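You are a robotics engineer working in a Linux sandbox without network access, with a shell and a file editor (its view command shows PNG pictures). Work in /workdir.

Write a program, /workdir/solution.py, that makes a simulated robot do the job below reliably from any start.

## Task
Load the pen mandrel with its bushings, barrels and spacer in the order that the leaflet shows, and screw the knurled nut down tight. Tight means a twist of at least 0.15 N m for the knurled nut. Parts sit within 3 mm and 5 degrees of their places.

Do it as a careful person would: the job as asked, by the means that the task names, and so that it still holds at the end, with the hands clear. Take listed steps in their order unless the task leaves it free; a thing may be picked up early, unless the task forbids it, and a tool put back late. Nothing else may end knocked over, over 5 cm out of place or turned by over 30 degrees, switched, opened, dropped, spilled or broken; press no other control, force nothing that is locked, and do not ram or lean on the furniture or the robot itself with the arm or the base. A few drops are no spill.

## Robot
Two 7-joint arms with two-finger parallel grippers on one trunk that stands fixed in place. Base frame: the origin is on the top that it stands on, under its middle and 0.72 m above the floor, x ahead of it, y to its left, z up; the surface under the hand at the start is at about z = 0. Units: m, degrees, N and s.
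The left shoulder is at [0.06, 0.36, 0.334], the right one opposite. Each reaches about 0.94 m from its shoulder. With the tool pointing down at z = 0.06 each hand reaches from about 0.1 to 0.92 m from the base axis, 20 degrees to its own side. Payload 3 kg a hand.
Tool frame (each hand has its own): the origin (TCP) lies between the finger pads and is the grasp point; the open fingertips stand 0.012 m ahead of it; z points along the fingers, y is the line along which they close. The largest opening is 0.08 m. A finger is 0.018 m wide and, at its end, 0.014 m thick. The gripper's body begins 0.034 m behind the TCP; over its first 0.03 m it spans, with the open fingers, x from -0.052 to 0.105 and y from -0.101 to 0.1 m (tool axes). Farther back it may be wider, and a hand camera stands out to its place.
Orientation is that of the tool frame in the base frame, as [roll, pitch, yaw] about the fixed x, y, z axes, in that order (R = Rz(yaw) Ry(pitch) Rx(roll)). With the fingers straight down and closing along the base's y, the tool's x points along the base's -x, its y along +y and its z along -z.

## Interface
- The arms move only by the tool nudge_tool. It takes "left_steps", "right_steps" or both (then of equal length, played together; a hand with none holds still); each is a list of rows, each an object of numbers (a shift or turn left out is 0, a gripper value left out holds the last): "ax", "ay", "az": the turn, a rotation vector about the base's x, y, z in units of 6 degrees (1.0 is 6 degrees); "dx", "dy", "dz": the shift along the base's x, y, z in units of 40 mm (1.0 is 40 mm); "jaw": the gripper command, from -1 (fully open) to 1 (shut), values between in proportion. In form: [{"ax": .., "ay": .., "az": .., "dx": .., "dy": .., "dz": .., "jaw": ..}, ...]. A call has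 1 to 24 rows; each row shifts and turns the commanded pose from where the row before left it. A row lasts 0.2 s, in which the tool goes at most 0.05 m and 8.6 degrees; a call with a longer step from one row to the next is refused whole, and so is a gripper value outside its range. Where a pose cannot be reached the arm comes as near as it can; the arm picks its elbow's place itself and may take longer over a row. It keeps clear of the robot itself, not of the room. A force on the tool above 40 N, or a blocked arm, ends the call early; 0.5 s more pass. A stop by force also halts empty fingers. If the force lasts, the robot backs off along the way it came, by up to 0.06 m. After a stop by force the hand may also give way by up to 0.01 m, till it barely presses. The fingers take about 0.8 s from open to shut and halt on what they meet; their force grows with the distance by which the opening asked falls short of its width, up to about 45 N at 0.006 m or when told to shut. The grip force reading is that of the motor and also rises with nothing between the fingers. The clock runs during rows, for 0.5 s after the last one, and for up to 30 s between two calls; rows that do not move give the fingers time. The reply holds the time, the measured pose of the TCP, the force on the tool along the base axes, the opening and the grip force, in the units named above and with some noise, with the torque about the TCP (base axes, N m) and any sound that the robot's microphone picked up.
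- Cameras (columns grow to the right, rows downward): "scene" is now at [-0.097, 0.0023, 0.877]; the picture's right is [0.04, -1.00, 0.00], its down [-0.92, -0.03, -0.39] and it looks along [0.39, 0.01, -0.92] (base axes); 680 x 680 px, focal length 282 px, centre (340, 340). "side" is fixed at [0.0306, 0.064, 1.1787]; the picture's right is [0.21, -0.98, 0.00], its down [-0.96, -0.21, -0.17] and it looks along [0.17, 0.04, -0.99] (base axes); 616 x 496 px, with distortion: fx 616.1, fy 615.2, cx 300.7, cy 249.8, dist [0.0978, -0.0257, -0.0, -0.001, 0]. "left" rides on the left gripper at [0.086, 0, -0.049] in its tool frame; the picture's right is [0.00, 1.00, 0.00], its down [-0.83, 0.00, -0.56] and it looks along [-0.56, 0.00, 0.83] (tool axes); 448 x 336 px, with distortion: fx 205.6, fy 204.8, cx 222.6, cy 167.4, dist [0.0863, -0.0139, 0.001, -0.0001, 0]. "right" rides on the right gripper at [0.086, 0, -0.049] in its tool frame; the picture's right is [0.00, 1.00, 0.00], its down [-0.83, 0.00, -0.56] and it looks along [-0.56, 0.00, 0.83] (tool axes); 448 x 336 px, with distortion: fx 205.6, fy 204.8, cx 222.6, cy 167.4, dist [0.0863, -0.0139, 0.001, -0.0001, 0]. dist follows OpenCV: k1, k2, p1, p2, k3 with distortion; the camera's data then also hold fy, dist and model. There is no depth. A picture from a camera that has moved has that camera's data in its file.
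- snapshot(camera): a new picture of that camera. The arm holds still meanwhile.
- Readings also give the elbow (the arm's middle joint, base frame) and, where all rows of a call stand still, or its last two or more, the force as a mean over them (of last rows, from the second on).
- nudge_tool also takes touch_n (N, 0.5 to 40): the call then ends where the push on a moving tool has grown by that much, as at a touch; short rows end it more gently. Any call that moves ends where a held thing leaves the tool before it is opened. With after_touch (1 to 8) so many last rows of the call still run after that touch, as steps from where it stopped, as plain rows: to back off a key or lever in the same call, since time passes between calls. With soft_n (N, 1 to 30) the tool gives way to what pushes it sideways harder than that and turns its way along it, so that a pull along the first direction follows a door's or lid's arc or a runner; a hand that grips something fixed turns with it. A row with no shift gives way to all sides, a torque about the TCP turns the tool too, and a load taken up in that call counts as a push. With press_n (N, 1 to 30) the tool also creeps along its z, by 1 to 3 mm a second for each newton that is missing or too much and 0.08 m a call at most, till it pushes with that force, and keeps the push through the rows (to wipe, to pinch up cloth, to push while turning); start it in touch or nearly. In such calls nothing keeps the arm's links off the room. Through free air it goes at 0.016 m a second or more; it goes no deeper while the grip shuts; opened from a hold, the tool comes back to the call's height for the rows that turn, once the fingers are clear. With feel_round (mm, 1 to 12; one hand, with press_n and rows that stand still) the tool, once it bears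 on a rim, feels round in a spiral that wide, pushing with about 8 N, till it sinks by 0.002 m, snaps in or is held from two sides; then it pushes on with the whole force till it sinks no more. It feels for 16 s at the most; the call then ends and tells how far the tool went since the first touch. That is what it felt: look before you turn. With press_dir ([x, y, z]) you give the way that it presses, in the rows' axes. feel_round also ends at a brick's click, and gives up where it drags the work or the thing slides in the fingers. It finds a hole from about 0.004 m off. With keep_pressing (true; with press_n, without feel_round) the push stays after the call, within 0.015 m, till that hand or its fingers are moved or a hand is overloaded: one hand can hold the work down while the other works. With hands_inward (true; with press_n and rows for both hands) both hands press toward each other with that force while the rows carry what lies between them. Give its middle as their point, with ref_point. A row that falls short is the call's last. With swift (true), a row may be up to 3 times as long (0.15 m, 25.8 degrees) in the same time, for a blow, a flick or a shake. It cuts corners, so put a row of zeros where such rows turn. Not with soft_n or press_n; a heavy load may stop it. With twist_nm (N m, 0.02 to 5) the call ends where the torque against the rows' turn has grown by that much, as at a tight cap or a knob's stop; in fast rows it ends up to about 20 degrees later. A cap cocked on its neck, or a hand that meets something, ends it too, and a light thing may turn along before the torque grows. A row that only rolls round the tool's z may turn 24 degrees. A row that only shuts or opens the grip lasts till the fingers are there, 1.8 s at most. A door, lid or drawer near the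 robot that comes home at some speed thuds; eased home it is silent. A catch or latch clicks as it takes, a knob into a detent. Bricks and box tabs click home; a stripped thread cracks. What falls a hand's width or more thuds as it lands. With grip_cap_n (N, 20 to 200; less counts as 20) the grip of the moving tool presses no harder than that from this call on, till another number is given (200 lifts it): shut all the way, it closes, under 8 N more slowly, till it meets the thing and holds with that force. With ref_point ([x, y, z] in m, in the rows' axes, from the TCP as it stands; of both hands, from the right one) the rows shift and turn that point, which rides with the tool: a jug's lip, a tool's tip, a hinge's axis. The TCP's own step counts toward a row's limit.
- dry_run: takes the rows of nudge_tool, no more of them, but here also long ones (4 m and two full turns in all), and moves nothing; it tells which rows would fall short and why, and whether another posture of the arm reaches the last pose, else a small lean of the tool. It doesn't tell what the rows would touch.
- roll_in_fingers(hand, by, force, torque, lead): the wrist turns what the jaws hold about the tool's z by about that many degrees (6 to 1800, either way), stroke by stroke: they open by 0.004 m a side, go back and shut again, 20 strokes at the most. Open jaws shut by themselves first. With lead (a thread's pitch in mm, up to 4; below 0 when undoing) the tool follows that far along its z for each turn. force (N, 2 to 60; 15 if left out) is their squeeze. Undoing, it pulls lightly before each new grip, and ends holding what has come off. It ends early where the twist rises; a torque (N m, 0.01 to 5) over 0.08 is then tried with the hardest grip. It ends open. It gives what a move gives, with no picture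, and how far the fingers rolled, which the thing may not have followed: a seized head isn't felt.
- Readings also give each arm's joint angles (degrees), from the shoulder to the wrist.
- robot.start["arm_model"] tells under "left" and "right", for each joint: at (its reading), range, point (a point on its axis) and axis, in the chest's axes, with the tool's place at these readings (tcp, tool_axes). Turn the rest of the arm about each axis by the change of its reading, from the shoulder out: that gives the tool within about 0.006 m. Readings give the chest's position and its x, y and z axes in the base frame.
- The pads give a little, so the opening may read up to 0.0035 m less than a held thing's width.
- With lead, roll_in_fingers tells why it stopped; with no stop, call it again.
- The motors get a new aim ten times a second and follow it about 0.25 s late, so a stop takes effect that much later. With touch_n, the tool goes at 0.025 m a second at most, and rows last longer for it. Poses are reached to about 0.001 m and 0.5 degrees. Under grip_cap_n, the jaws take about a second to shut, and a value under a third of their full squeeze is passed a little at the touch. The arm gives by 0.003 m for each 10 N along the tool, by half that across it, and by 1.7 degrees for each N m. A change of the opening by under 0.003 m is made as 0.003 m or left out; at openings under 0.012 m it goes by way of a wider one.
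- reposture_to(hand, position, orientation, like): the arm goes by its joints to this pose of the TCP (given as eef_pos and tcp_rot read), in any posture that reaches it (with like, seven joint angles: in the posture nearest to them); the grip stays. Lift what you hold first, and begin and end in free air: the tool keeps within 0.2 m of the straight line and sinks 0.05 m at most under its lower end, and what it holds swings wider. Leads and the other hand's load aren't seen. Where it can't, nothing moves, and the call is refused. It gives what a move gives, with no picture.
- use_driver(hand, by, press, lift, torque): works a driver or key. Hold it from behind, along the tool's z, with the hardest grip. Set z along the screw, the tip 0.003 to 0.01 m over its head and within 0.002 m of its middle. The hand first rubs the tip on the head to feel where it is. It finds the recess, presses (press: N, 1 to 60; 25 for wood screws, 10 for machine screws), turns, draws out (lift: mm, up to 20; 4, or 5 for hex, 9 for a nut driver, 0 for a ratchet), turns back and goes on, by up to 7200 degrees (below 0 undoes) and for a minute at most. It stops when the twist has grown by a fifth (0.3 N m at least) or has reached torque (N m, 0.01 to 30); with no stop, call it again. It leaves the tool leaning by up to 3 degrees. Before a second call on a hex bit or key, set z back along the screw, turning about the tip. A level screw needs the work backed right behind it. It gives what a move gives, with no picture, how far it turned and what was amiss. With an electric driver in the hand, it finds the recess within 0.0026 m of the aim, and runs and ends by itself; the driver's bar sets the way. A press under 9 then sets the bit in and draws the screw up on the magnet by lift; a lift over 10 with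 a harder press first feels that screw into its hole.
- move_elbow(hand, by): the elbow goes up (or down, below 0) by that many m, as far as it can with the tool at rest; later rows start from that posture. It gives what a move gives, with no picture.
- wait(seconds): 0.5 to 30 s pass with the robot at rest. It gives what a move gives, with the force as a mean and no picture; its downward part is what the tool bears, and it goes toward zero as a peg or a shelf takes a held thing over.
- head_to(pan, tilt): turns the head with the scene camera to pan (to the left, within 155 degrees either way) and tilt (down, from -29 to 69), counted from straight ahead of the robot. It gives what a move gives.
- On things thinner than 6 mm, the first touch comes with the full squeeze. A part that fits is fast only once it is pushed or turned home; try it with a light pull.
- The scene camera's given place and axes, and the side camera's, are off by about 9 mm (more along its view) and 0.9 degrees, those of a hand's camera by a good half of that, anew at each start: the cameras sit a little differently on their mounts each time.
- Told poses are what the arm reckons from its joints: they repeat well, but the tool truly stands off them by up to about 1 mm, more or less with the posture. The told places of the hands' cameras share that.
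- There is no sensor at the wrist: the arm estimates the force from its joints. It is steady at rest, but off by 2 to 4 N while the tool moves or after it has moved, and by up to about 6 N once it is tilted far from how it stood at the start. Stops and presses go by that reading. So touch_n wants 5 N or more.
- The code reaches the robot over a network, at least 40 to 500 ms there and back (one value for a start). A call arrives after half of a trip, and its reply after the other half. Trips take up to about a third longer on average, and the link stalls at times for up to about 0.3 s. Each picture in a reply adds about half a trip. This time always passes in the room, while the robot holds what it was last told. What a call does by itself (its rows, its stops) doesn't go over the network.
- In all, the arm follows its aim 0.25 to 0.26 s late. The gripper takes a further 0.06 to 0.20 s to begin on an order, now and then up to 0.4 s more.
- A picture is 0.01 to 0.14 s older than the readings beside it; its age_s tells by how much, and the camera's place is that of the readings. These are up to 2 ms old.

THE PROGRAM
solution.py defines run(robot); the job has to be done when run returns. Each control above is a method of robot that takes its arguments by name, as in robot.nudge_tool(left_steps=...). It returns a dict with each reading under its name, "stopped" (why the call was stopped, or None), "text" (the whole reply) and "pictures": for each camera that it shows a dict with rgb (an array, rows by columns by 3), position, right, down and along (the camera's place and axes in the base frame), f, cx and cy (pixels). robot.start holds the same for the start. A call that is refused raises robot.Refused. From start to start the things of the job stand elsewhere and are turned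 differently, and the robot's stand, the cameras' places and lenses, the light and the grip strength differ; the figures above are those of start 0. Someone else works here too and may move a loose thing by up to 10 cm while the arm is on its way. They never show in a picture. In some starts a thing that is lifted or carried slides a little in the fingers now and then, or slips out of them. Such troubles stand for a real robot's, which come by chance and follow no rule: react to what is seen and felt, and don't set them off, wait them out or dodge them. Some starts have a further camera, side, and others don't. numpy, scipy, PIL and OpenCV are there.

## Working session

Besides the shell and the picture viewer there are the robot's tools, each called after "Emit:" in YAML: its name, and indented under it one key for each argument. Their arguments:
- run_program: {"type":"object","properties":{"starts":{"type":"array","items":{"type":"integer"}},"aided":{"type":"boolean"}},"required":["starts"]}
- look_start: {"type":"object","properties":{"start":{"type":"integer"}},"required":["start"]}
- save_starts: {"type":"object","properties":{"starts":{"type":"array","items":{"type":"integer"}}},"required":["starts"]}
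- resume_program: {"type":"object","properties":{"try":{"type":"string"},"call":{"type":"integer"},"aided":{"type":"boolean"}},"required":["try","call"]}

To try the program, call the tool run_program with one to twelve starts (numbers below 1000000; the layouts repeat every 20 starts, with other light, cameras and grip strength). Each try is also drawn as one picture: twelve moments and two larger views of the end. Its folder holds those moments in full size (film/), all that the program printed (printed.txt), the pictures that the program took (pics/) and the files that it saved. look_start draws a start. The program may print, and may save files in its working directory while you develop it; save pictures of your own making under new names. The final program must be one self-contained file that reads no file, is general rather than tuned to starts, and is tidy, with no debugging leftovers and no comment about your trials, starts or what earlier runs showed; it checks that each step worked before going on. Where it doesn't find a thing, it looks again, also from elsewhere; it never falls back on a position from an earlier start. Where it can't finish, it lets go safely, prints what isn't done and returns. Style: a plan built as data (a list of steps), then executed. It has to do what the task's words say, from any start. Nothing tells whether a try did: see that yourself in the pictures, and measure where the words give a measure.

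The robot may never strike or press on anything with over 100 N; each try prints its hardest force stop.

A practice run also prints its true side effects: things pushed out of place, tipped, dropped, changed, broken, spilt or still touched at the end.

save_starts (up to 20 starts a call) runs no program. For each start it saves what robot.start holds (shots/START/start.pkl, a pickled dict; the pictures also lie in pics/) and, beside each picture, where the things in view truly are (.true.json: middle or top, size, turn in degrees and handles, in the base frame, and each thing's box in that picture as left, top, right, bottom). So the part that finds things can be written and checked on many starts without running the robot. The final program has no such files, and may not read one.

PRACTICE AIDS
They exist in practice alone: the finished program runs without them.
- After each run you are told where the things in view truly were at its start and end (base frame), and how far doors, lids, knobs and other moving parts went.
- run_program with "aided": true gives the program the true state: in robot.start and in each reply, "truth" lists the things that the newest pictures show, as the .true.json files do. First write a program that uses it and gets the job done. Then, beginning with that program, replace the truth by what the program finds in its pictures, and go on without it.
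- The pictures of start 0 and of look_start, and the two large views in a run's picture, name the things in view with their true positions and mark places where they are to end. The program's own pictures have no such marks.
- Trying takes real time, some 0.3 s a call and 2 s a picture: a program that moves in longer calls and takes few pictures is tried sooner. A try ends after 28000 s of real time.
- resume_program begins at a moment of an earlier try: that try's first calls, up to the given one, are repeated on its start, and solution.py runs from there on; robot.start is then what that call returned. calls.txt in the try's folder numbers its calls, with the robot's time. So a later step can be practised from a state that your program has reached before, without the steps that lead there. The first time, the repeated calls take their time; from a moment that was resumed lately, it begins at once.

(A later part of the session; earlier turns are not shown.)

Emit:
run_program:
  starts: [2,3,6,8,11,13,15,19]
  aided: true

```text
start 2: the program ran to its end; ended at 419 s after 276 calls; force stops 0; side effects: none; picture: runs/009_start2/film.png
truly, at the start (base frame, m): steel bushing middle [0.319, 0.095, 0.007], turned -22.0 degrees; long walnut barrel middle [0.142, -0.105, 0.027], turned -12.0 degrees; brass bushing middle [0.349, 0.156, 0.006], turned -41.0 degrees; short maple barrel middle [0.2, 0.159, 0.021], turned -95.0 degrees; steel bushing middle [0.405, 0.046, 0.007], turned 46.0 degrees; mandrel spacer middle [0.261, -0.019, 0.006], turned 126.0 degrees; knurled nut middle [0.195, 0.065, 0.007], turned -87.0 degrees; cedar turning square middle [0.655, 0.01, 0.62], turned -88.0 degrees; ash turning square middle [0.655, -0.07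, 0.62], turned -85.0 degrees; oak turning square middle [0.655, 0.1, 0.62], turned -91.0 degrees; pen mandrel leaflet middle [0.568, 0.081, 0.133], turned -86.0 degrees; cherry turning square middle [0.655, 0.18, 0.62], turned -94.0 degrees
truly, at the end (base frame, m): steel bushing middle [0.454, -0.229, 0.007], turned -164.0 degrees; long walnut barrel middle [0.343, -0.043, 0.027], turned 120.0 degrees; brass bushing middle [0.319, -0.061, 0.006], turned -76.0 degrees; short maple barrel middle [0.129, 0.111, 0.011], turned -24.0 degrees; steel bushing middle [0.42, 0.017, 0.007], turned 6.0 degrees; mandrel spacer middle [0.238, 0.041, 0.006], turned 125.0 degrees; knurled nut middle [0.312, -0.028, 0.007], turned -69.0 degrees
2, -156.0] F [1.0, -0.6, -0.8] Tz -0.13 w 0.08 t 395.4 
  262 repo l go_back [380.1, 500.1, 379.9] [179.9, -0.2, -156.1] F [0.9, -0.1, -0.7] Tz -0.09 w 0.08 t 396.7 
  263 nudg r go [151.4, 24.0, 254.7] [-179.7, -30.1, -90.0] F [3.1, -0.1, -2.0] Tz -0.03 w 0.08 t 401.1 
  264 repo r go [152.3, 24.0, 254.9] [-179.8, -30.1, -90.1] F [2.0, 0.1, 1.3] Tz 0.08 w 0.08 t 402.7 
  265 repo r go [151.6, 24.0, 255.1] [-179.7, -30.1, -90.1] F [2.3, -0.6, -1.8] Tz 0.03 w 0.08 t 404.1 
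      plan right look_at 68 ([0.364, 0.02, 0.255, 60.0, 30.0], 'gap 70 merit -0') 0.5s
  267 nudg r go [363.9, 19.5, 255.0] [-179.7, -30.1, -120.2] F [2.5, 0.5, 0.2] Tz 0.0 w 0.08 t 406.8 
      plan right look_at 68 ([0.364, -0.23, 0.255, 60.0, 30.0], 'gap 70 merit -0') 0.4s
  269 nudg r go [363.2, -230.1, 255.1] [-179.9, -29.9, -120.1] F [1.4, 1.0, -0.1] Tz 0.12 w 0.08 t 409.8 
      plan right look_at 68 ([0.194, -0.18, 0.255, 60.0, 30.0], 'gap 105 merit -0') 0.3s
  271 nudg r go [193.8, -180.6, 254.8] [-179.8, -29.9, -120.1] F [3.2, 1.3, 0.5] Tz -0.02 w 0.08 t 412.2 
      plan right go_back 1 ([0.38, -0.5, 0.38, -24.0, 0.0], 'gap 91 merit -0') 0.2s
  273 nudg r go_back [379.2, -500.1, 379.7] [-180.0, 0.0, 155.9] F [2.0, 0.2, -1.4] Tz 0.13 w 0.08 t 416.0 
  274 repo r go_back [380.2, -500.2, 380.2] [-180.0, 0.0, 156.0] F [0.1, 0.6, 0.0] Tz 0.03 w 0.08 t 417.3 
  275 repo r go_back [380.1, -499.8, 379.6] [-180.0, -0.1, 156.0] F [3.1, -0.9, -1.0] Tz 0.09 w 0.08 t 418.5 
END [{'name': 'steel bushing', 'centre': [0.454, -0.229, 0.007], 'size': [0.013, 0.013, 0.014], 'yaw': -164.0, 'tilt': 0, 'foot_top_z': [0.0, 0.014]}, {'name': 'long walnut barrel', 'centre': [0.343, -0.043, 0.027], 'size': [0.021, 0.021, 0.053], 'yaw': 120.0, 'tilt': 0, 'foot_top_z': [0.0, 0.053]}, {'name': 'brass bushing', 'centre': [0.319, -0.061, 0.006], 'size': [0.016, 0.016, 0.012], 'yaw': -76.0, 'tilt': 0, 'foot_top_z': [0.0, 0.012]}, {'name': 'short maple barrel', 'centre': [0.129, 0.111, 0.011], 'size': [0.021, 0.021, 0.041], 'yaw': -24.0, 'tilt': 90, 'foot_top_z': [0.0, 0.021]}, {'name': 'steel bushing', 'centre': [0.42, 0.017, 0.007], 'size': [0.013, 0.013, 0.014], 'yaw': 6.0, 'tilt': 0, 'foot_top_z': [0.0, 0.014]}, {'name': 'mandrel spacer', 'centre': [0.238, 0.041, 0.006], 'size': [0.017, 0.017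, 0.012], 'yaw': 125.0, 'tilt': 0, 'foot_top_z': [0.0, 0.012]}, {'name': 'knurled nut', 'centre': [0.312, -0.028, 0.007], 'size': [0.024, 0.024, 0.014], 'yaw': -69.0, 'tilt': 0, 'foot_top_z': [0.0, 0.014]}]
real s 253

start 3: the program ran to its end; ended at 282 s after 182 calls; force stops 0; side effects: none; picture: runs/009_start3/film.png
truly, at the start (base frame, m): steel bushing middle [0.223, 0.164, 0.007], turned -77.0 degrees; long walnut barrel middle [0.12, -0.224, 0.027], turned 32.0 degrees; brass bushing middle [0.301, 0.042, 0.006], turned 175.0 degrees; short maple barrel middle [0.15, 0.26, 0.021], turned 148.0 degrees; steel bushing middle [0.279, -0.192, 0.007], turned -22.0 degrees; mandrel spacer middle [0.465, -0.129, 0.006], turned -173.0 degrees; knurled nut middle [0.111, -0.066, 0.007], turned -10.0 degrees; ash turning square middle [0.605, -0.22, 0.62], turned -85.0 degrees; cedar turning square middle [0.605, -0.14, 0.62], turned -88.0 degrees; cherry turning square middle [0.605, 0.03, 0.62], turned -94.0 degrees; oak turning square middle [0.605, -0.05, 0.62], turned -91.0 degrees; pen mandrel leaflet middle [0.533, 0.129, 0.133], turned -79.0 degrees
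truly, at the end (base frame, m): steel bushing middle [0.439, -0.184, 0.006], turned -149.0 degrees; long walnut barrel middle [0.189, -0.148, 0.011], turned -97.0 degrees; brass bushing middle [0.293, 0.049, 0.006], turned -175.0 degrees; short maple barrel middle [0.15, 0.26, 0.021], turned 148.0 degrees; steel bushing middle [0.279, -0.192, 0.007], turned -22.0 degrees; mandrel spacer middle [0.465, -0.129, 0.006], turned -173.0 degrees; knurled nut middle [0.111, -0.066, 0.007], turned -10.0 degrees; ash turning square middle [0.605, -0.22, 0.62], turned -85.0 degrees
 0.4] Tz 0.06 w 0.08 t 256.4 
      plan right look_at 68 ([0.149, 0.028, 0.255, 90.0, 30.0], 'gap 58 merit -0') 0.4s
      plan left go_back 1 ([0.38, 0.5, 0.38, 24.0, 0.0], 'gap 98 merit -0') 0.1s
  168 nudg l go_back [380.1, 500.5, 380.1] [-179.9, 0.2, -156.0] F [-1.0, -0.4, 1.7] Tz 0.02 w 0.0796 t 260.3 
  169 repo l go_back [379.7, 499.9, 380.0] [-180.0, 0.1, -156.1] F [0.8, 0.2, 1.0] Tz -0.08 w 0.0796 t 261.6 
  170 nudg r go [148.8, 28.1, 255.9] [180.0, -30.3, -89.8] F [0.9, -0.7, 1.5] Tz 0.09 w 0.08 t 266.0 
  171 repo r go [149.1, 27.9, 254.7] [180.0, -30.2, -90.0] F [0.6, -0.5, 1.9] Tz 0.13 w 0.08 t 267.2 
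  172 repo r go [149.0, 28.0, 254.9] [180.0, -30.2, -90.0] F [0.7, -0.5, 1.8] Tz 0.14 w 0.08 t 268.6 
      plan right look_at 68 ([0.363, 0.025, 0.255, 60.0, 30.0], 'gap 70 merit -0') 0.5s
  174 nudg r go [363.4, 24.9, 254.7] [-179.9, -30.1, -120.0] F [0.2, -0.2, 0.1] Tz 0.02 w 0.08 t 271.2 
      plan right look_at 68 ([0.363, -0.225, 0.255, 60.0, 30.0], 'gap 70 merit -0') 0.4s
  176 nudg r go [363.2, -225.3, 254.1] [-179.9, -30.0, -120.0] F [-0.3, 1.8, 0.6] Tz 0.1 w 0.08 t 274.3 
      plan right look_at 68 ([0.193, -0.175, 0.255, 60.0, 30.0], 'gap 105 merit -0') 0.3s
  178 nudg r go [193.1, -176.2, 254.5] [-179.9, -30.1, -120.1] F [2.6, 0.9, 0.9] Tz 0.02 w 0.08 t 276.7 
      plan right go_back 1 ([0.38, -0.5, 0.38, -24.0, 0.0], 'gap 91 merit -0') 0.1s
  180 nudg r go_back [379.5, -500.6, 380.1] [-179.9, -0.2, 155.8] F [-0.2, -0.9, -0.4] Tz 0.19 w 0.08 t 280.4 
  181 repo r go_back [379.7, -500.1, 379.8] [179.9, 0.2, 155.9] F [0.3, -0.7, 1.3] Tz 0.03 w 0.08 t 281.7 
END [{'name': 'long walnut barrel', 'centre': [0.189, -0.148, 0.011], 'size': [0.021, 0.021, 0.053], 'yaw': -97.0, 'tilt': 90, 'foot_top_z': [0.0, 0.021]}, {'name': 'brass bushing', 'centre': [0.293, 0.049, 0.006], 'size': [0.016, 0.016, 0.012], 'yaw': -175.0, 'tilt': 0, 'foot_top_z': [0.0, 0.012]}, {'name': 'short maple barrel', 'centre': [0.15, 0.26, 0.021], 'size': [0.021, 0.021, 0.041], 'yaw': 148.0, 'tilt': 0, 'foot_top_z': [0.0, 0.041]}, {'name': 'steel bushing', 'centre': [0.279, -0.192, 0.007], 'size': [0.013, 0.013, 0.014], 'yaw': -22.0, 'tilt': 0, 'foot_top_z': [0.0, 0.014]}, {'name': 'knurled nut', 'centre': [0.111, -0.066, 0.007], 'size': [0.024, 0.024, 0.014], 'yaw': -10.0, 'tilt': 0, 'foot_top_z': [0.0, 0.014]}, {'name': 'ash turning square', 'centre': [0.605, -0.22, 0.62], 'size': [0.04, 0.14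, 0.04], 'yaw': -85.0, 'tilt': 0, 'foot_top_z': [0.6, 0.64]}]
real s 166

start 6: the program ran to its end; ended at 232 s after 127 calls; force stops 0; side effects: none; picture: runs/009_start6/film.png
truly, at the start (base frame, m): steel bushing middle [0.172, 0.079, 0.007], turned -114.0 degrees; long walnut barrel middle [0.2, 0.026, 0.027], turned 169.0 degrees; brass bushing middle [0.122, 0.177, 0.006], turned -31.0 degrees; short maple barrel middle [0.173, 0.164, 0.021], turned 83.0 degrees; steel bushing middle [0.104, 0.101, 0.007], turned 57.0 degrees; mandrel spacer middle [0.239, 0.061, 0.006], turned 82.0 degrees; knurled nut middle [0.338, 0.077, 0.007], turned 54.0 degrees; oak turning square middle [0.655, 0.1, 0.62], turned -91.0 degrees; ash turning square middle [0.655, -0.07, 0.62], turned -85.0 degrees; cherry turning square middle [0.655, 0.18, 0.62], turned -94.0 degrees; pen mandrel leaflet middle [0.546, 0.158, 0.133], turned -75.0 degrees
truly, at the end (base frame, m): steel bushing middle [0.173, 0.082, 0.007], turned -129.0 degrees; long walnut barrel middle [0.2, 0.026, 0.027], turned 169.0 degrees; brass bushing middle [0.122, 0.177, 0.006], turned -31.0 degrees; short maple barrel middle [0.173, 0.164, 0.021], turned 83.0 degrees; steel bushing middle [0.104, 0.101, 0.007], turned 57.0 degrees; mandrel spacer middle [0.239, 0.061, 0.006], turned 82.0 degrees; knurled nut middle [0.338, 0.077, 0.007], turned 54.0 degrees
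56.0] F [0.1, -0.8, -1.2] Tz -0.08 w 0.08 t 207.2 
  113 repo l go_back [379.5, 499.7, 379.4] [-179.9, 0.2, -156.1] F [0.3, -0.6, -1.1] Tz 0.03 w 0.08 t 208.6 
  114 nudg r go [151.3, 26.0, 255.5] [-179.7, -30.1, -90.2] F [3.0, -1.8, 1.2] Tz 0.0 w 0.0799 t 213.2 
  115 repo r go [152.0, 25.8, 255.1] [-179.7, -30.0, -90.3] F [1.5, -1.9, 2.1] Tz 0.05 w 0.0799 t 214.6 
  116 repo r go [152.2, 25.8, 255.0] [-179.7, -30.0, -90.3] F [1.7, -2.0, 0.7] Tz 0.12 w 0.0799 t 216.1 
      plan right look_at 68 ([0.365, 0.021, 0.255, 60.0, 30.0], 'gap 69 merit -0') 0.5s
  118 nudg r go [364.7, 20.9, 254.5] [179.9, -30.1, -120.0] F [0.4, -0.6, 1.9] Tz 0.14 w 0.0799 t 219.1 
  119 repo r go [364.3, 21.1, 254.7] [179.9, -30.1, -120.0] F [0.5, -0.4, 2.0] Tz 0.14 w 0.0799 t 220.1 
      plan right look_at 68 ([0.365, -0.229, 0.255, 60.0, 30.0], 'gap 69 merit -0') 0.5s
  121 nudg r go [364.1, -229.0, 254.5] [179.9, -30.1, -120.0] F [0.7, 0.3, 2.2] Tz 0.16 w 0.0799 t 223.4 
      plan right look_at 68 ([0.195, -0.179, 0.255, 60.0, 30.0], 'gap 105 merit -0') 0.2s
  123 nudg r go [195.0, -178.8, 254.6] [-180.0, -30.1, -120.0] F [1.0, -1.2, 0.4] Tz 0.12 w 0.0799 t 226.3 
      plan right go_back 1 ([0.38, -0.5, 0.38, -24.0, 0.0], 'gap 91 merit -0') 0.1s
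  125 nudg r go_back [379.4, -500.2, 378.9] [-180.0, -0.1, 155.8] F [1.5, -1.0, 1.7] Tz 0.03 w 0.0799 t 230.3 
  126 repo r go_back [379.8, -499.9, 379.9] [-179.9, -0.1, 156.0] F [-0.6, -2.4, 1.7] Tz 0.05 w 0.0799 t 231.7 
END [{'name': 'steel bushing', 'centre': [0.173, 0.082, 0.007], 'size': [0.013, 0.013, 0.014], 'yaw': -129.0, 'tilt': 0, 'foot_top_z': [0.0, 0.014]}, {'name': 'long walnut barrel', 'centre': [0.2, 0.026, 0.027], 'size': [0.021, 0.021, 0.053], 'yaw': 169.0, 'tilt': 0, 'foot_top_z': [0.0, 0.053]}, {'name': 'brass bushing', 'centre': [0.122, 0.177, 0.006], 'size': [0.016, 0.016, 0.012], 'yaw': -31.0, 'tilt': 0, 'foot_top_z': [0.0, 0.012]}, {'name': 'short maple barrel', 'centre': [0.173, 0.164, 0.021], 'size': [0.021, 0.021, 0.041], 'yaw': 83.0, 'tilt': 0, 'foot_top_z': [0.0, 0.041]}, {'name': 'steel bushing', 'centre': [0.104, 0.101, 0.007], 'size': [0.013, 0.013, 0.014], 'yaw': 57.0, 'tilt': 0, 'foot_top_z': [0.0, 0.014]}, {'name': 'mandrel spacer', 'centre': [0.239, 0.061, 0.006], 'size': [0.017, 0.017, 0.012], 'yaw': 82.0, 'tilt': 0, 'foot_top_z': [0.0, 0.012]}, {'name': 'knurled nut', 'centre': [0.338, 0.077, 0.007], 'size': [0.024, 0.024, 0.014], 'yaw': 54.0, 'tilt': 0, 'foot_top_z': [0.0, 0.014]}]
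real s 120

start 8: the program crashed; ended at 119 s after 65 calls; force stops 0; side effects: pm bush1 is still touched; picture: runs/009_start8/film.png
truly, at the start (base frame, m): steel bushing middle [0.24, 0.238, 0.007], turned -8.0 degrees; long walnut barrel middle [0.175, 0.027, 0.027], turned 55.0 degrees; brass bushing middle [0.178, 0.145, 0.006], turned 95.0 degrees; short maple barrel middle [0.345, 0.174, 0.021], turned 128.0 degrees; steel bushing middle [0.402, 0.042, 0.007], turned 54.0 degrees; mandrel spacer middle [0.189, -0.042, 0.006], turned -72.0 degrees; knurled nut middle [0.351, -0.004, 0.007], turned 142.0 degrees; cedar turning square middle [0.655, 0.01, 0.62], turned -88.0 degrees; ash turning square middle [0.655, -0.07, 0.62], turned -85.0 degrees; pen mandrel leaflet middle [0.554, 0.062, 0.133], turned -86.0 degrees; oak turning square middle [0.655, 0.1, 0.62], turned -91.0 degrees; cherry turning square middle [0.655, 0.18, 0.62], turned -94.0 degrees
truly, at the end (base frame, m): steel bushing middle [0.233, 0.215, 0.245], turned -7.0 degrees; long walnut barrel middle [0.175, 0.027, 0.027], turned 55.0 degrees; brass bushing middle [0.178, 0.145, 0.006], turned 95.0 degrees; short maple barrel middle [0.345, 0.174, 0.021], turned 128.0 degrees; steel bushing middle [0.402, 0.042, 0.007], turned 54.0 degrees; mandrel spacer middle [0.189, -0.042, 0.006], turned -72.0 degrees; knurled nut middle [0.351, -0.004, 0.007], turned 142.0 degrees; pen mandrel leaflet middle [0.554, 0.062, 0.133], turned -86.0 degrees
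 0.0), ('long ', [0.175, 0.027, 0.027], 55.0, 0.0), ('brass', [0.178, 0.145, 0.006], 95.0, 0.0), ('short', [0.345, 0.174, 0.021], 128.0, 0.0), ('steel', [0.402, 0.042, 0.007], 54.0, 0.0), ('space', [0.189, -0.042, 0.006], -72.0, 0.0), ('knurl', [0.351, -0.004, 0.007], 142.0, 0.0)]
STEP collect
      plan left collect 2376 ([0.24, 0.238, 0.016, 60.0, 40.0], 'gap 11 merit -19') 1.1s
      plan right collect 2376 ([0.24, 0.238, 0.015, 70.0, -10.0], 'gap 12 merit -11') 1.0s
   53 nudg r go [232.7, 218.3, 254.9] [-179.9, 10.0, -110.0] F [0.1, 0.2, -0.4] Tz 0.02 w 0.08 t 96.8 
   54 repo r go [232.3, 218.4, 255.3] [-179.9, 10.1, -110.0] F [-1.5, 1.3, -0.3] Tz 0.02 w 0.08 t 98.3 
   55 repo r go [232.7, 218.3, 254.5] [180.0, 10.0, -110.0] F [-0.4, 1.2, -1.7] Tz -0.07 w 0.08 t 99.9 
   56 nudg r pick [232.8, 218.3, 254.5] [180.0, 10.0, -110.0] F [-0.4, 1.2, -1.6] Tz -0.07 w 0.0248 t 101.4 
   58 nudg r pick touch_n=12 [237.5, 230.4, 105.0] [180.0, 10.0, -110.1] F [-0.4, 1.9, -0.4] Tz 0.04 w 0.0248 t 108.5 
   60 nudg r pick touch_n=12 [238.5, 235.6, 50.0] [180.0, 10.0, -110.1] F [-0.3, 0.2, -1.5] Tz 0.03 w 0.0248 t 111.7 
   62 nudg r pick touch_n=12 [239.4, 238.9, 16.3] [180.0, 10.1, -109.9] F [-0.5, 1.0, -0.4] Tz 0.12 w 0.0248 t 114.2 the right wrist leant on something, up to 6 N
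   63 nudg r pick [239.3, 239.8, 16.7] [179.9, 10.4, -109.8] F [-1.1, 1.0, -0.6] Tz 0.05 w 0.0122 t 115.4 the right wrist leant on something, up to 9 N
   64 nudg r pick [233.4, 217.2, 254.8] [180.0, 10.2, -109.9] F [-1.0, 0.7, -1.0] Tz -0.01 w 0.012 t 118.3 the right wrist leant on something, up to 9 N
      HELD [0.233, 0.215, 0.245] -7.0 0 off model mm [ 0.7 -0.4 -0. ]
      plan right collect 13 None 0.0s
real s 63
Traceback (most recent call last):
  File "solution.py", line 1007, in run
    try: _run(robot)
         ~~~~^^^^^^^
  File "solution.py", line 956, in run
    action(job, *arguments)
    ~~~~~~^^^^^^^^^^^^^^^^^
  File "solution.py", line 1059, in collect
    r=self.plan(arm,G,0,.04,self.obstacles(arm)); self.go(arm,r); arm.look()
                                                  ~~~~~~~^^^^^^^
  File "solution.py", line 673, in go
    arm.travel(reach.hover, reach.posture)
               ^^^^^^^^^^^
AttributeError: 'NoneType' object has no attribute 'hover'

start 11: the program crashed; ended at 175 s after 92 calls; force stops 0; side effects: pm long is still touched; picture: runs/009_start11/film.png
truly, at the start (base frame, m): steel bushing middle [0.301, 0.292, 0.007], turned 67.0 degrees; long walnut barrel middle [0.096, -0.125, 0.027], turned -138.0 degrees; brass bushing middle [0.279, 0.34, 0.006], turned 151.0 degrees; short maple barrel middle [0.309, 0.381, 0.021], turned 2.0 degrees; steel bushing middle [0.277, 0.238, 0.007], turned 148.0 degrees; mandrel spacer middle [0.421, -0.038, 0.006], turned 81.0 degrees; knurled nut middle [0.123, 0.058, 0.007], turned 110.0 degrees; cedar turning square middle [0.655, 0.01, 0.62], turned -88.0 degrees; oak turning square middle [0.655, 0.1, 0.62], turned -91.0 degrees; ash turning square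 middle [0.655, -0.07, 0.62], turned -85.0 degrees; cherry turning square middle [0.655, 0.18, 0.62], turned -94.0 degrees; pen mandrel leaflet middle [0.56, 0.173, 0.133], turned -90.0 degrees
truly, at the end (base frame, m): steel bushing middle [0.673, 0.021, 0.006], turned -95.0 degrees; long walnut barrel middle [0.102, -0.127, 0.234], turned -134.0 degrees; brass bushing middle [0.279, 0.34, 0.006], turned 151.0 degrees; short maple barrel middle [0.309, 0.381, 0.021], turned 2.0 degrees; steel bushing middle [0.277, 0.238, 0.007], turned 148.0 degrees; mandrel spacer middle [0.421, -0.038, 0.006], turned 81.0 degrees; knurled nut middle [0.123, 0.058, 0.007], turned 110.0 degrees
side} hand did not get where it was sent: {stopped}")
<run_path>.Trouble: the left hand did not get where it was sent: it fell short

During handling of the above exception, another exception occurred:

Traceback (most recent call last):
  File "solution.py", line 956, in run
    action(job, *arguments)
    ~~~~~~^^^^^^^^^^^^^^^^^
  File "solution.py", line 1073, in collect
    print('TROUBLE',e); self.recover()
                        ~~~~~~~~~~~~^^
  File "solution.py", line 1039, in recover
    if self.held: self.put_down(self.loader if self.loader.trail else self.other(self.loader),0)
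                  ~~~~~~~~~~~~~^^^^^^^^^^^^^^^^^^^^^^^^^^^^^^^^^^^^^^^^^^^^^^^^^^^^^^^^^^^^^^^^^
  File "solution.py", line 812, in put_down
    self.go(arm, reach)
    ~~~~~~~^^^^^^^^^^^^
  File "solution.py", line 673, in go
    arm.travel(reach.hover, reach.posture)
    ~~~~~~~~~~^^^^^^^^^^^^^^^^^^^^^^^^^^^^
  File "solution.py", line 547, in travel
    self.move(hover, self.chain.shoulder)
    ~~~~~~~~~^^^^^^^^^^^^^^^^^^^^^^^^^^^^
  File "solution.py", line 517, in move
    raise Trouble(f"the {self.side} hand did not get where it was sent: {stopped}")
<run_path>.Trouble: the left hand did not get where it was sent: it fell short

During handling of the above exception, another exception occurred:

Traceback (most recent call last):
  File "solution.py", line 1007, in run
    try: _run(robot)
         ~~~~^^^^^^^
  File "solution.py", line 960, in run
    job.recover()
    ~~~~~~~~~~~^^
  File "solution.py", line 1039, in recover
    if self.held: self.put_down(self.loader if self.loader.trail else self.other(self.loader),0)
                  ~~~~~~~~~~~~~^^^^^^^^^^^^^^^^^^^^^^^^^^^^^^^^^^^^^^^^^^^^^^^^^^^^^^^^^^^^^^^^^
  File "solution.py", line 812, in put_down
    self.go(arm, reach)
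    ~~~~~~~^^^^^^^^^^^^
  File "solution.py", line 673, in go
    arm.travel(reach.hover, reach.posture)
    ~~~~~~~~~~^^^^^^^^^^^^^^^^^^^^^^^^^^^^
  File "solution.py", line 547, in travel
    self.move(hover, self.chain.shoulder)
    ~~~~~~~~~^^^^^^^^^^^^^^^^^^^^^^^^^^^^
  File "solution.py", line 517, in move
    raise Trouble(f"the {self.side} hand did not get where it was sent: {stopped}")
<run_path>.Trouble: the left hand did not get where it was sent: it fell short

start 13: the program ran to its end; ended at 302 s after 182 calls; force stops 0; side effects: none; picture: runs/009_start13/film.png
truly, at the start (base frame, m): steel bushing middle [0.262, 0.457, 0.007], turned 135.0 degrees; long walnut barrel middle [0.423, 0.139, 0.027], turned 69.0 degrees; brass bushing middle [0.298, 0.234, 0.006], turned 34.0 degrees; short maple barrel middle [0.336, 0.155, 0.021], turned -145.0 degrees; steel bushing middle [0.253, 0.029, 0.007], turned 59.0 degrees; mandrel spacer middle [0.158, 0.008, 0.006], turned -165.0 degrees; knurled nut middle [0.157, 0.119, 0.007], turned 16.0 degrees; oak turning square middle [0.655, 0.1, 0.62], turned -91.0 degrees; cedar turning square middle [0.655, 0.01, 0.62], turned -88.0 degrees; cherry turning square middle [0.655, 0.18, 0.62], turned -94.0 degrees; ash turning square middle [0.655, -0.07, 0.62], turned -85.0 degrees; pen mandrel leaflet middle [0.611, 0.08, 0.133], turned -93.0 degrees
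truly, at the end (base frame, m): steel bushing middle [0.27, -0.178, 0.006], turned -61.0 degrees; long walnut barrel middle [0.323, -0.024, 0.027], turned 30.0 degrees; brass bushing middle [0.298, 0.234, 0.006], turned 34.0 degrees; short maple barrel middle [0.336, 0.155, 0.021], turned -145.0 degrees; steel bushing middle [0.253, 0.029, 0.007], turned 59.0 degrees; mandrel spacer middle [0.158, 0.008, 0.006], turned -165.0 degrees; knurled nut middle [0.157, 0.119, 0.007], turned 16.0 degrees
87.3 hardest press of base, trunk or arm so far: 53 N | stops so far: 1
      plan right look_at 68 ([0.363, 0.022, 0.255, 60.0, 30.0], 'gap 70 merit -0') 0.5s
  173 nudg r go [363.6, 21.8, 254.9] [-179.9, -30.1, -120.0] F [2.2, 1.7, 2.0] Tz 0.02 w 0.0801 t 290.0 hardest press of base, trunk or arm so far: 53 N | stops so far: 1
      plan right look_at 68 ([0.363, -0.228, 0.255, 60.0, 30.0], 'gap 70 merit -0') 0.4s
  175 nudg r go [363.6, -228.2, 254.1] [-179.9, -30.1, -120.0] F [1.1, 2.3, 0.7] Tz 0.23 w 0.0801 t 293.1 hardest press of base, trunk or arm so far: 53 N | stops so far: 1
      plan right look_at 68 ([0.193, -0.178, 0.255, 60.0, 30.0], 'gap 105 merit -0') 0.2s
  177 nudg r go [193.5, -177.8, 255.1] [-179.8, -30.1, -120.0] F [2.2, -0.5, 0.2] Tz 0.11 w 0.0801 t 295.6 hardest press of base, trunk or arm so far: 53 N | stops so far: 1
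      plan right go_back 1 ([0.38, -0.5, 0.38, -24.0, 0.0], 'gap 91 merit -0') 0.1s
  179 nudg r go_back [379.4, -500.0, 379.3] [180.0, 0.0, 155.8] F [1.0, 3.2, 0.4] Tz 0.13 w 0.0801 t 299.6 hardest press of base, trunk or arm so far: 53 N | stops so far: 1
  180 repo r go_back [380.4, -499.6, 380.3] [180.0, 0.0, 155.9] F [0.6, 2.0, -0.1] Tz 0.06 w 0.0801 t 300.9 hardest press of base, trunk or arm so far: 53 N | stops so far: 1
  181 repo r go_back [380.2, -500.3, 380.0] [180.0, 0.0, 155.9] F [1.5, 1.2, 0.2] Tz 0.13 w 0.0801 t 302.2 hardest press of base, trunk or arm so far: 53 N | stops so far: 1
END [{'name': 'steel bushing', 'centre': [0.27, -0.178, 0.006], 'size': [0.013, 0.013, 0.014], 'yaw': -61.0, 'tilt': 90, 'foot_top_z': [-0.002, 0.015]}, {'name': 'long walnut barrel', 'centre': [0.323, -0.024, 0.027], 'size': [0.021, 0.021, 0.053], 'yaw': 30.0, 'tilt': 0, 'foot_top_z': [0.0, 0.053]}, {'name': 'brass bushing', 'centre': [0.298, 0.234, 0.006], 'size': [0.016, 0.016, 0.012], 'yaw': 34.0, 'tilt': 0, 'foot_top_z': [0.0, 0.012]}, {'name': 'short maple barrel', 'centre': [0.336, 0.155, 0.021], 'size': [0.021, 0.021, 0.041], 'yaw': -145.0, 'tilt': 0, 'foot_top_z': [0.0, 0.041]}, {'name': 'steel bushing', 'centre': [0.253, 0.029, 0.007], 'size': [0.013, 0.013, 0.014], 'yaw': 59.0, 'tilt': 0, 'foot_top_z': [0.0, 0.014]}, {'name': 'mandrel spacer', 'centre': [0.158, 0.008, 0.006], 'size': [0.017, 0.017, 0.012], 'yaw': -165.0, 'tilt': 0, 'foot_top_z': [0.0, 0.012]}, {'name': 'knurled nut', 'centre': [0.157, 0.119, 0.007], 'size': [0.024, 0.024, 0.014], 'yaw': 16.0, 'tilt': 0, 'foot_top_z': [0.0, 0.014]}]
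real s 174

start 15: the program ran to its end; ended at 272 s after 161 calls; force stops 0; side effects: none; picture: runs/009_start15/film.png
truly, at the start (base frame, m): steel bushing middle [0.238, -0.156, 0.007], turned -74.0 degrees; long walnut barrel middle [0.232, -0.212, 0.027], turned 143.0 degrees; brass bushing middle [0.264, 0.018, 0.006], turned -20.0 degrees; short maple barrel middle [0.196, 0.113, 0.021], turned -102.0 degrees; steel bushing middle [0.17, 0.063, 0.007], turned -162.0 degrees; mandrel spacer middle [0.293, -0.167, 0.006], turned 166.0 degrees; knurled nut middle [0.325, -0.302, 0.007], turned -72.0 degrees; ash turning square middle [0.605, -0.27, 0.62], turned -85.0 degrees; cherry turning square middle [0.605, -0.02, 0.62], turned -94.0 degrees; cedar turning square middle [0.605, -0.19, 0.62], turned -88.0 degrees; oak turning square middle [0.605, -0.1, 0.62], turned -91.0 degrees; pen mandrel leaflet middle [0.548, -0.023, 0.133], turned -89.0 degrees
truly, at the end (base frame, m): steel bushing middle [0.416, 0.091, 0.007], turned -127.0 degrees; long walnut barrel middle [0.321, 0.095, 0.027], turned -135.0 degrees; brass bushing middle [0.264, 0.018, 0.006], turned -20.0 degrees; short maple barrel middle [0.196, 0.113, 0.021], turned -102.0 degrees; steel bushing middle [0.17, 0.063, 0.007], turned -162.0 degrees; mandrel spacer middle [0.293, -0.167, 0.006], turned 166.0 degrees; knurled nut middle [0.325, -0.302, 0.007], turned -72.0 degrees; ash turning square middle [0.605, -0.27, 0.62], turned -85.0 degrees
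 Tz -0.03 w 0.0801 t 247.2 
  147 repo l go_back [379.8, 499.8, 380.1] [-179.9, 0.0, -156.0] F [0.6, 2.2, 1.3] Tz -0.12 w 0.0801 t 248.6 
  148 nudg r go [148.4, 24.8, 254.7] [-179.8, -30.2, -90.0] F [1.4, -0.2, 0.3] Tz 0.04 w 0.0801 t 253.2 
  149 repo r go [148.7, 24.5, 254.8] [-179.9, -30.1, -90.1] F [1.2, -0.5, -0.7] Tz 0.08 w 0.0801 t 254.5 
  150 repo r go [148.7, 24.5, 254.7] [-179.9, -30.2, -90.1] F [-0.1, -0.6, -0.1] Tz 0.19 w 0.0801 t 255.9 
      plan right look_at 68 ([0.361, 0.022, 0.255, 60.0, 30.0], 'gap 72 merit -0') 0.5s
  152 nudg r go [361.2, 22.1, 254.6] [-180.0, -30.3, -120.0] F [1.7, -0.7, 0.7] Tz -0.16 w 0.0801 t 258.8 
      plan right look_at 68 ([0.361, -0.228, 0.255, 60.0, 30.0], 'gap 72 merit -1') 0.4s
  154 nudg r go [361.1, -228.1, 254.6] [-180.0, -30.0, -119.9] F [2.2, 0.5, 0.3] Tz -0.1 w 0.0801 t 262.1 
  155 repo r go [361.3, -228.3, 255.0] [-180.0, -30.1, -119.9] F [1.5, -1.4, 0.3] Tz -0.13 w 0.0801 t 263.6 
      plan right look_at 68 ([0.191, -0.178, 0.255, 60.0, 30.0], 'gap 103 merit -0') 0.3s
  157 nudg r go [191.1, -178.2, 255.0] [-179.9, -30.1, -119.9] F [2.5, -0.8, 0.7] Tz -0.07 w 0.0801 t 266.3 
      plan right go_back 1 ([0.38, -0.5, 0.38, -24.0, 0.0], 'gap 91 merit -0') 0.2s
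  159 nudg r go_back [379.7, -500.5, 380.1] [-179.9, 0.0, 155.9] F [-0.1, -1.9, -0.2] Tz 0.08 w 0.0801 t 270.4 
  160 repo r go_back [379.9, -500.1, 380.2] [-179.9, -0.1, 155.9] F [0.3, -0.2, 0.6] Tz 0.17 w 0.0801 t 271.8 
END [{'name': 'steel bushing', 'centre': [0.416, 0.091, 0.007], 'size': [0.013, 0.013, 0.014], 'yaw': -127.0, 'tilt': 0, 'foot_top_z': [0.0, 0.014]}, {'name': 'long walnut barrel', 'centre': [0.321, 0.095, 0.027], 'size': [0.021, 0.021, 0.053], 'yaw': -135.0, 'tilt': 0, 'foot_top_z': [0.0, 0.053]}, {'name': 'brass bushing', 'centre': [0.264, 0.018, 0.006], 'size': [0.016, 0.016, 0.012], 'yaw': -20.0, 'tilt': 0, 'foot_top_z': [0.0, 0.012]}, {'name': 'short maple barrel', 'centre': [0.196, 0.113, 0.021], 'size': [0.021, 0.021, 0.041], 'yaw': -102.0, 'tilt': 0, 'foot_top_z': [0.0, 0.041]}, {'name': 'steel bushing', 'centre': [0.17, 0.063, 0.007], 'size': [0.013, 0.013, 0.014], 'yaw': -162.0, 'tilt': 0, 'foot_top_z': [0.0, 0.014]}, {'name': 'mandrel spacer', 'centre': [0.293, -0.167, 0.006], 'size': [0.017, 0.017, 0.012], 'yaw': 166.0, 'tilt': 0, 'foot_top_z': [0.0, 0.012]}, {'name': 'knurled nut', 'centre': [0.325, -0.302, 0.007], 'size': [0.024, 0.024, 0.014], 'yaw': -72.0, 'tilt': 0, 'foot_top_z': [0.0, 0.014]}]
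real s 162

start 19: the program ran to its end; ended at 274 s after 159 calls; force stops 0; side effects: none; picture: runs/009_start19/film.png
truly, at the start (base frame, m): steel bushing middle [0.233, 0.046, 0.007], turned -92.0 degrees; long walnut barrel middle [0.21, -0.152, 0.027], turned -97.0 degrees; brass bushing middle [0.347, 0.062, 0.006], turned -143.0 degrees; short maple barrel middle [0.148, 0.065, 0.021], turned 5.0 degrees; steel bushing middle [0.18, 0.228, 0.007], turned -47.0 degrees; mandrel spacer middle [0.251, -0.116, 0.006], turned 19.0 degrees; knurled nut middle [0.209, -0.068, 0.007], turned 48.0 degrees; ash turning square middle [0.655, -0.07, 0.62], turned -85.0 degrees; cedar turning square middle [0.655, 0.01, 0.62], turned -88.0 degrees; oak turning square middle [0.655, 0.1, 0.62], turned -91.0 degrees; cherry turning square middle [0.655, 0.18, 0.62], turned -94.0 degrees; pen mandrel leaflet middle [0.584, 0.141, 0.133], turned -92.0 degrees
truly, at the end (base frame, m): steel bushing middle [0.333, -0.083, 0.007], turned -143.0 degrees; long walnut barrel middle [0.205, 0.233, 0.011], turned -47.0 degrees; brass bushing middle [0.347, 0.062, 0.006], turned -143.0 degrees; short maple barrel middle [0.148, 0.065, 0.021], turned 5.0 degrees; steel bushing middle [0.185, 0.242, 0.006], turned -24.0 degrees; mandrel spacer middle [0.251, -0.116, 0.006], turned 19.0 degrees; knurled nut middle [0.209, -0.068, 0.007], turned 48.0 degrees
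.15 w 0.08 t 249.7 
  145 repo l go_back [380.0, 500.2, 380.1] [-180.0, 0.0, -156.1] F [-1.2, -1.6, 1.0] Tz -0.08 w 0.08 t 251.1 
  146 nudg r go [151.4, 24.6, 255.7] [-179.8, -30.0, -90.1] F [-0.5, -1.0, -0.1] Tz -0.03 w 0.0797 t 255.6 
  147 repo r go [152.1, 24.4, 254.6] [-179.9, -29.9, -90.1] F [-0.5, -1.2, 0.0] Tz 0.02 w 0.0797 t 257.0 
  148 repo r go [152.0, 24.3, 254.6] [-179.9, -29.9, -90.1] F [-0.6, 0.4, -1.2] Tz 0.02 w 0.0797 t 258.4 
      plan right look_at 68 ([0.364, 0.02, 0.255, 60.0, 30.0], 'gap 69 merit -0') 0.5s
  150 nudg r go [364.2, 19.6, 255.0] [-179.9, -30.0, -120.0] F [-1.0, -1.0, -0.8] Tz -0.04 w 0.0797 t 261.3 
      plan right look_at 68 ([0.364, -0.23, 0.255, 60.0, 30.0], 'gap 69 merit -0') 0.4s
  152 nudg r go [363.5, -230.4, 254.8] [180.0, -30.0, -120.0] F [-0.8, 0.1, -0.9] Tz -0.03 w 0.0797 t 264.5 
      plan right look_at 68 ([0.194, -0.18, 0.255, 60.0, 30.0], 'gap 105 merit -0') 0.2s
  154 nudg r go [193.4, -180.5, 254.5] [-179.9, -30.0, -120.1] F [2.1, -0.9, -0.6] Tz -0.19 w 0.0797 t 267.1 
      plan right go_back 1 ([0.38, -0.5, 0.38, -24.0, 0.0], 'gap 91 merit -0') 0.1s
  156 nudg r go_back [379.4, -500.9, 380.9] [180.0, -0.1, 155.8] F [-0.4, 0.8, 0.0] Tz -0.12 w 0.0797 t 271.0 
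  157 repo r go_back [380.2, -499.8, 380.3] [-179.9, -0.1, 155.9] F [-0.5, -1.2, -0.9] Tz -0.09 w 0.0797 t 272.4 
  158 repo r go_back [379.9, -499.9, 380.0] [-179.9, -0.1, 155.9] F [0.1, -0.7, 0.2] Tz 0.0 w 0.0797 t 273.7 
END [{'name': 'steel bushing', 'centre': [0.333, -0.083, 0.007], 'size': [0.013, 0.013, 0.014], 'yaw': -143.0, 'tilt': 0, 'foot_top_z': [0.0, 0.014]}, {'name': 'long walnut barrel', 'centre': [0.205, 0.233, 0.011], 'size': [0.021, 0.021, 0.053], 'yaw': -47.0, 'tilt': 90, 'foot_top_z': [0.0, 0.021]}, {'name': 'brass bushing', 'centre': [0.347, 0.062, 0.006], 'size': [0.016, 0.016, 0.012], 'yaw': -143.0, 'tilt': 0, 'foot_top_z': [0.0, 0.012]}, {'name': 'short maple barrel', 'centre': [0.148, 0.065, 0.021], 'size': [0.021, 0.021, 0.041], 'yaw': 5.0, 'tilt': 0, 'foot_top_z': [0.0, 0.041]}, {'name': 'steel bushing', 'centre': [0.185, 0.242, 0.006], 'size': [0.013, 0.013, 0.014], 'yaw': -24.0, 'tilt': 90, 'foot_top_z': [-0.002, 0.015]}, {'name': 'mandrel spacer', 'centre': [0.251, -0.116, 0.006], 'size': [0.017, 0.017, 0.012], 'yaw': 19.0, 'tilt': 0, 'foot_top_z': [0.0, 0.012]}, {'name': 'knurled nut', 'centre': [0.209, -0.068, 0.007], 'size': [0.024, 0.024, 0.014], 'yaw': 48.0, 'tilt': 0, 'foot_top_z': [0.0, 0.014]}]
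real s 172
```

```bash
cd /workdir; ls; ls src dev runs; wc -l src/*.py dev/*.py
```

```text
dev
pics
runs
shots
solution.py
src
start0
dev:
aid.py
base.py
bases.pkl
cal.py
cal2.py
cam.py
collect.py
e1.py
e2.py
e3.py
e4.py
feas.py
feas2.py
feas3.py
findbase.py
geo.py
kin.py
leaf.py
log.py
m0.png
m1.png
mk.sh
montage.py
mount0_left.npy
mount0_right.npy
mount1_left.npy
mount1_right.npy
p1.py
rodlook.py
show.py
t1.py
t2.py
t3.py

runs:
002_start0
003_start0
004_start0
005_start19
007_start7
008_start0
008_start1
009_start11
009_start13
009_start15
009_start19
009_start2
009_start3
009_start6
009_start8

src:
00_head.py
10_geom.py
20_view.py
25_scene.py
40_arm.py
50_job.py
   51 src/00_head.py
  228 src/10_geom.py
   72 src/20_view.py
   59 src/25_scene.py
  148 src/40_arm.py
  405 src/50_job.py
   32 dev/aid.py
   46 dev/base.py
   48 dev/cal.py
   59 dev/cal2.py
   28 dev/cam.py
   36 dev/collect.py
   27 dev/e1.py
   17 dev/e2.py
   25 dev/e3.py
   21 dev/e4.py
   32 dev/feas.py
   41 dev/feas2.py
   30 dev/feas3.py
   22 dev/findbase.py
   22 dev/geo.py
   21 dev/kin.py
   19 dev/leaf.py
   46 dev/log.py
   14 dev/montage.py
   77 dev/p1.py
   19 dev/rodlook.py
   11 dev/show.py
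   10 dev/t1.py
   12 dev/t2.py
   12 dev/t3.py
 1690 total
```

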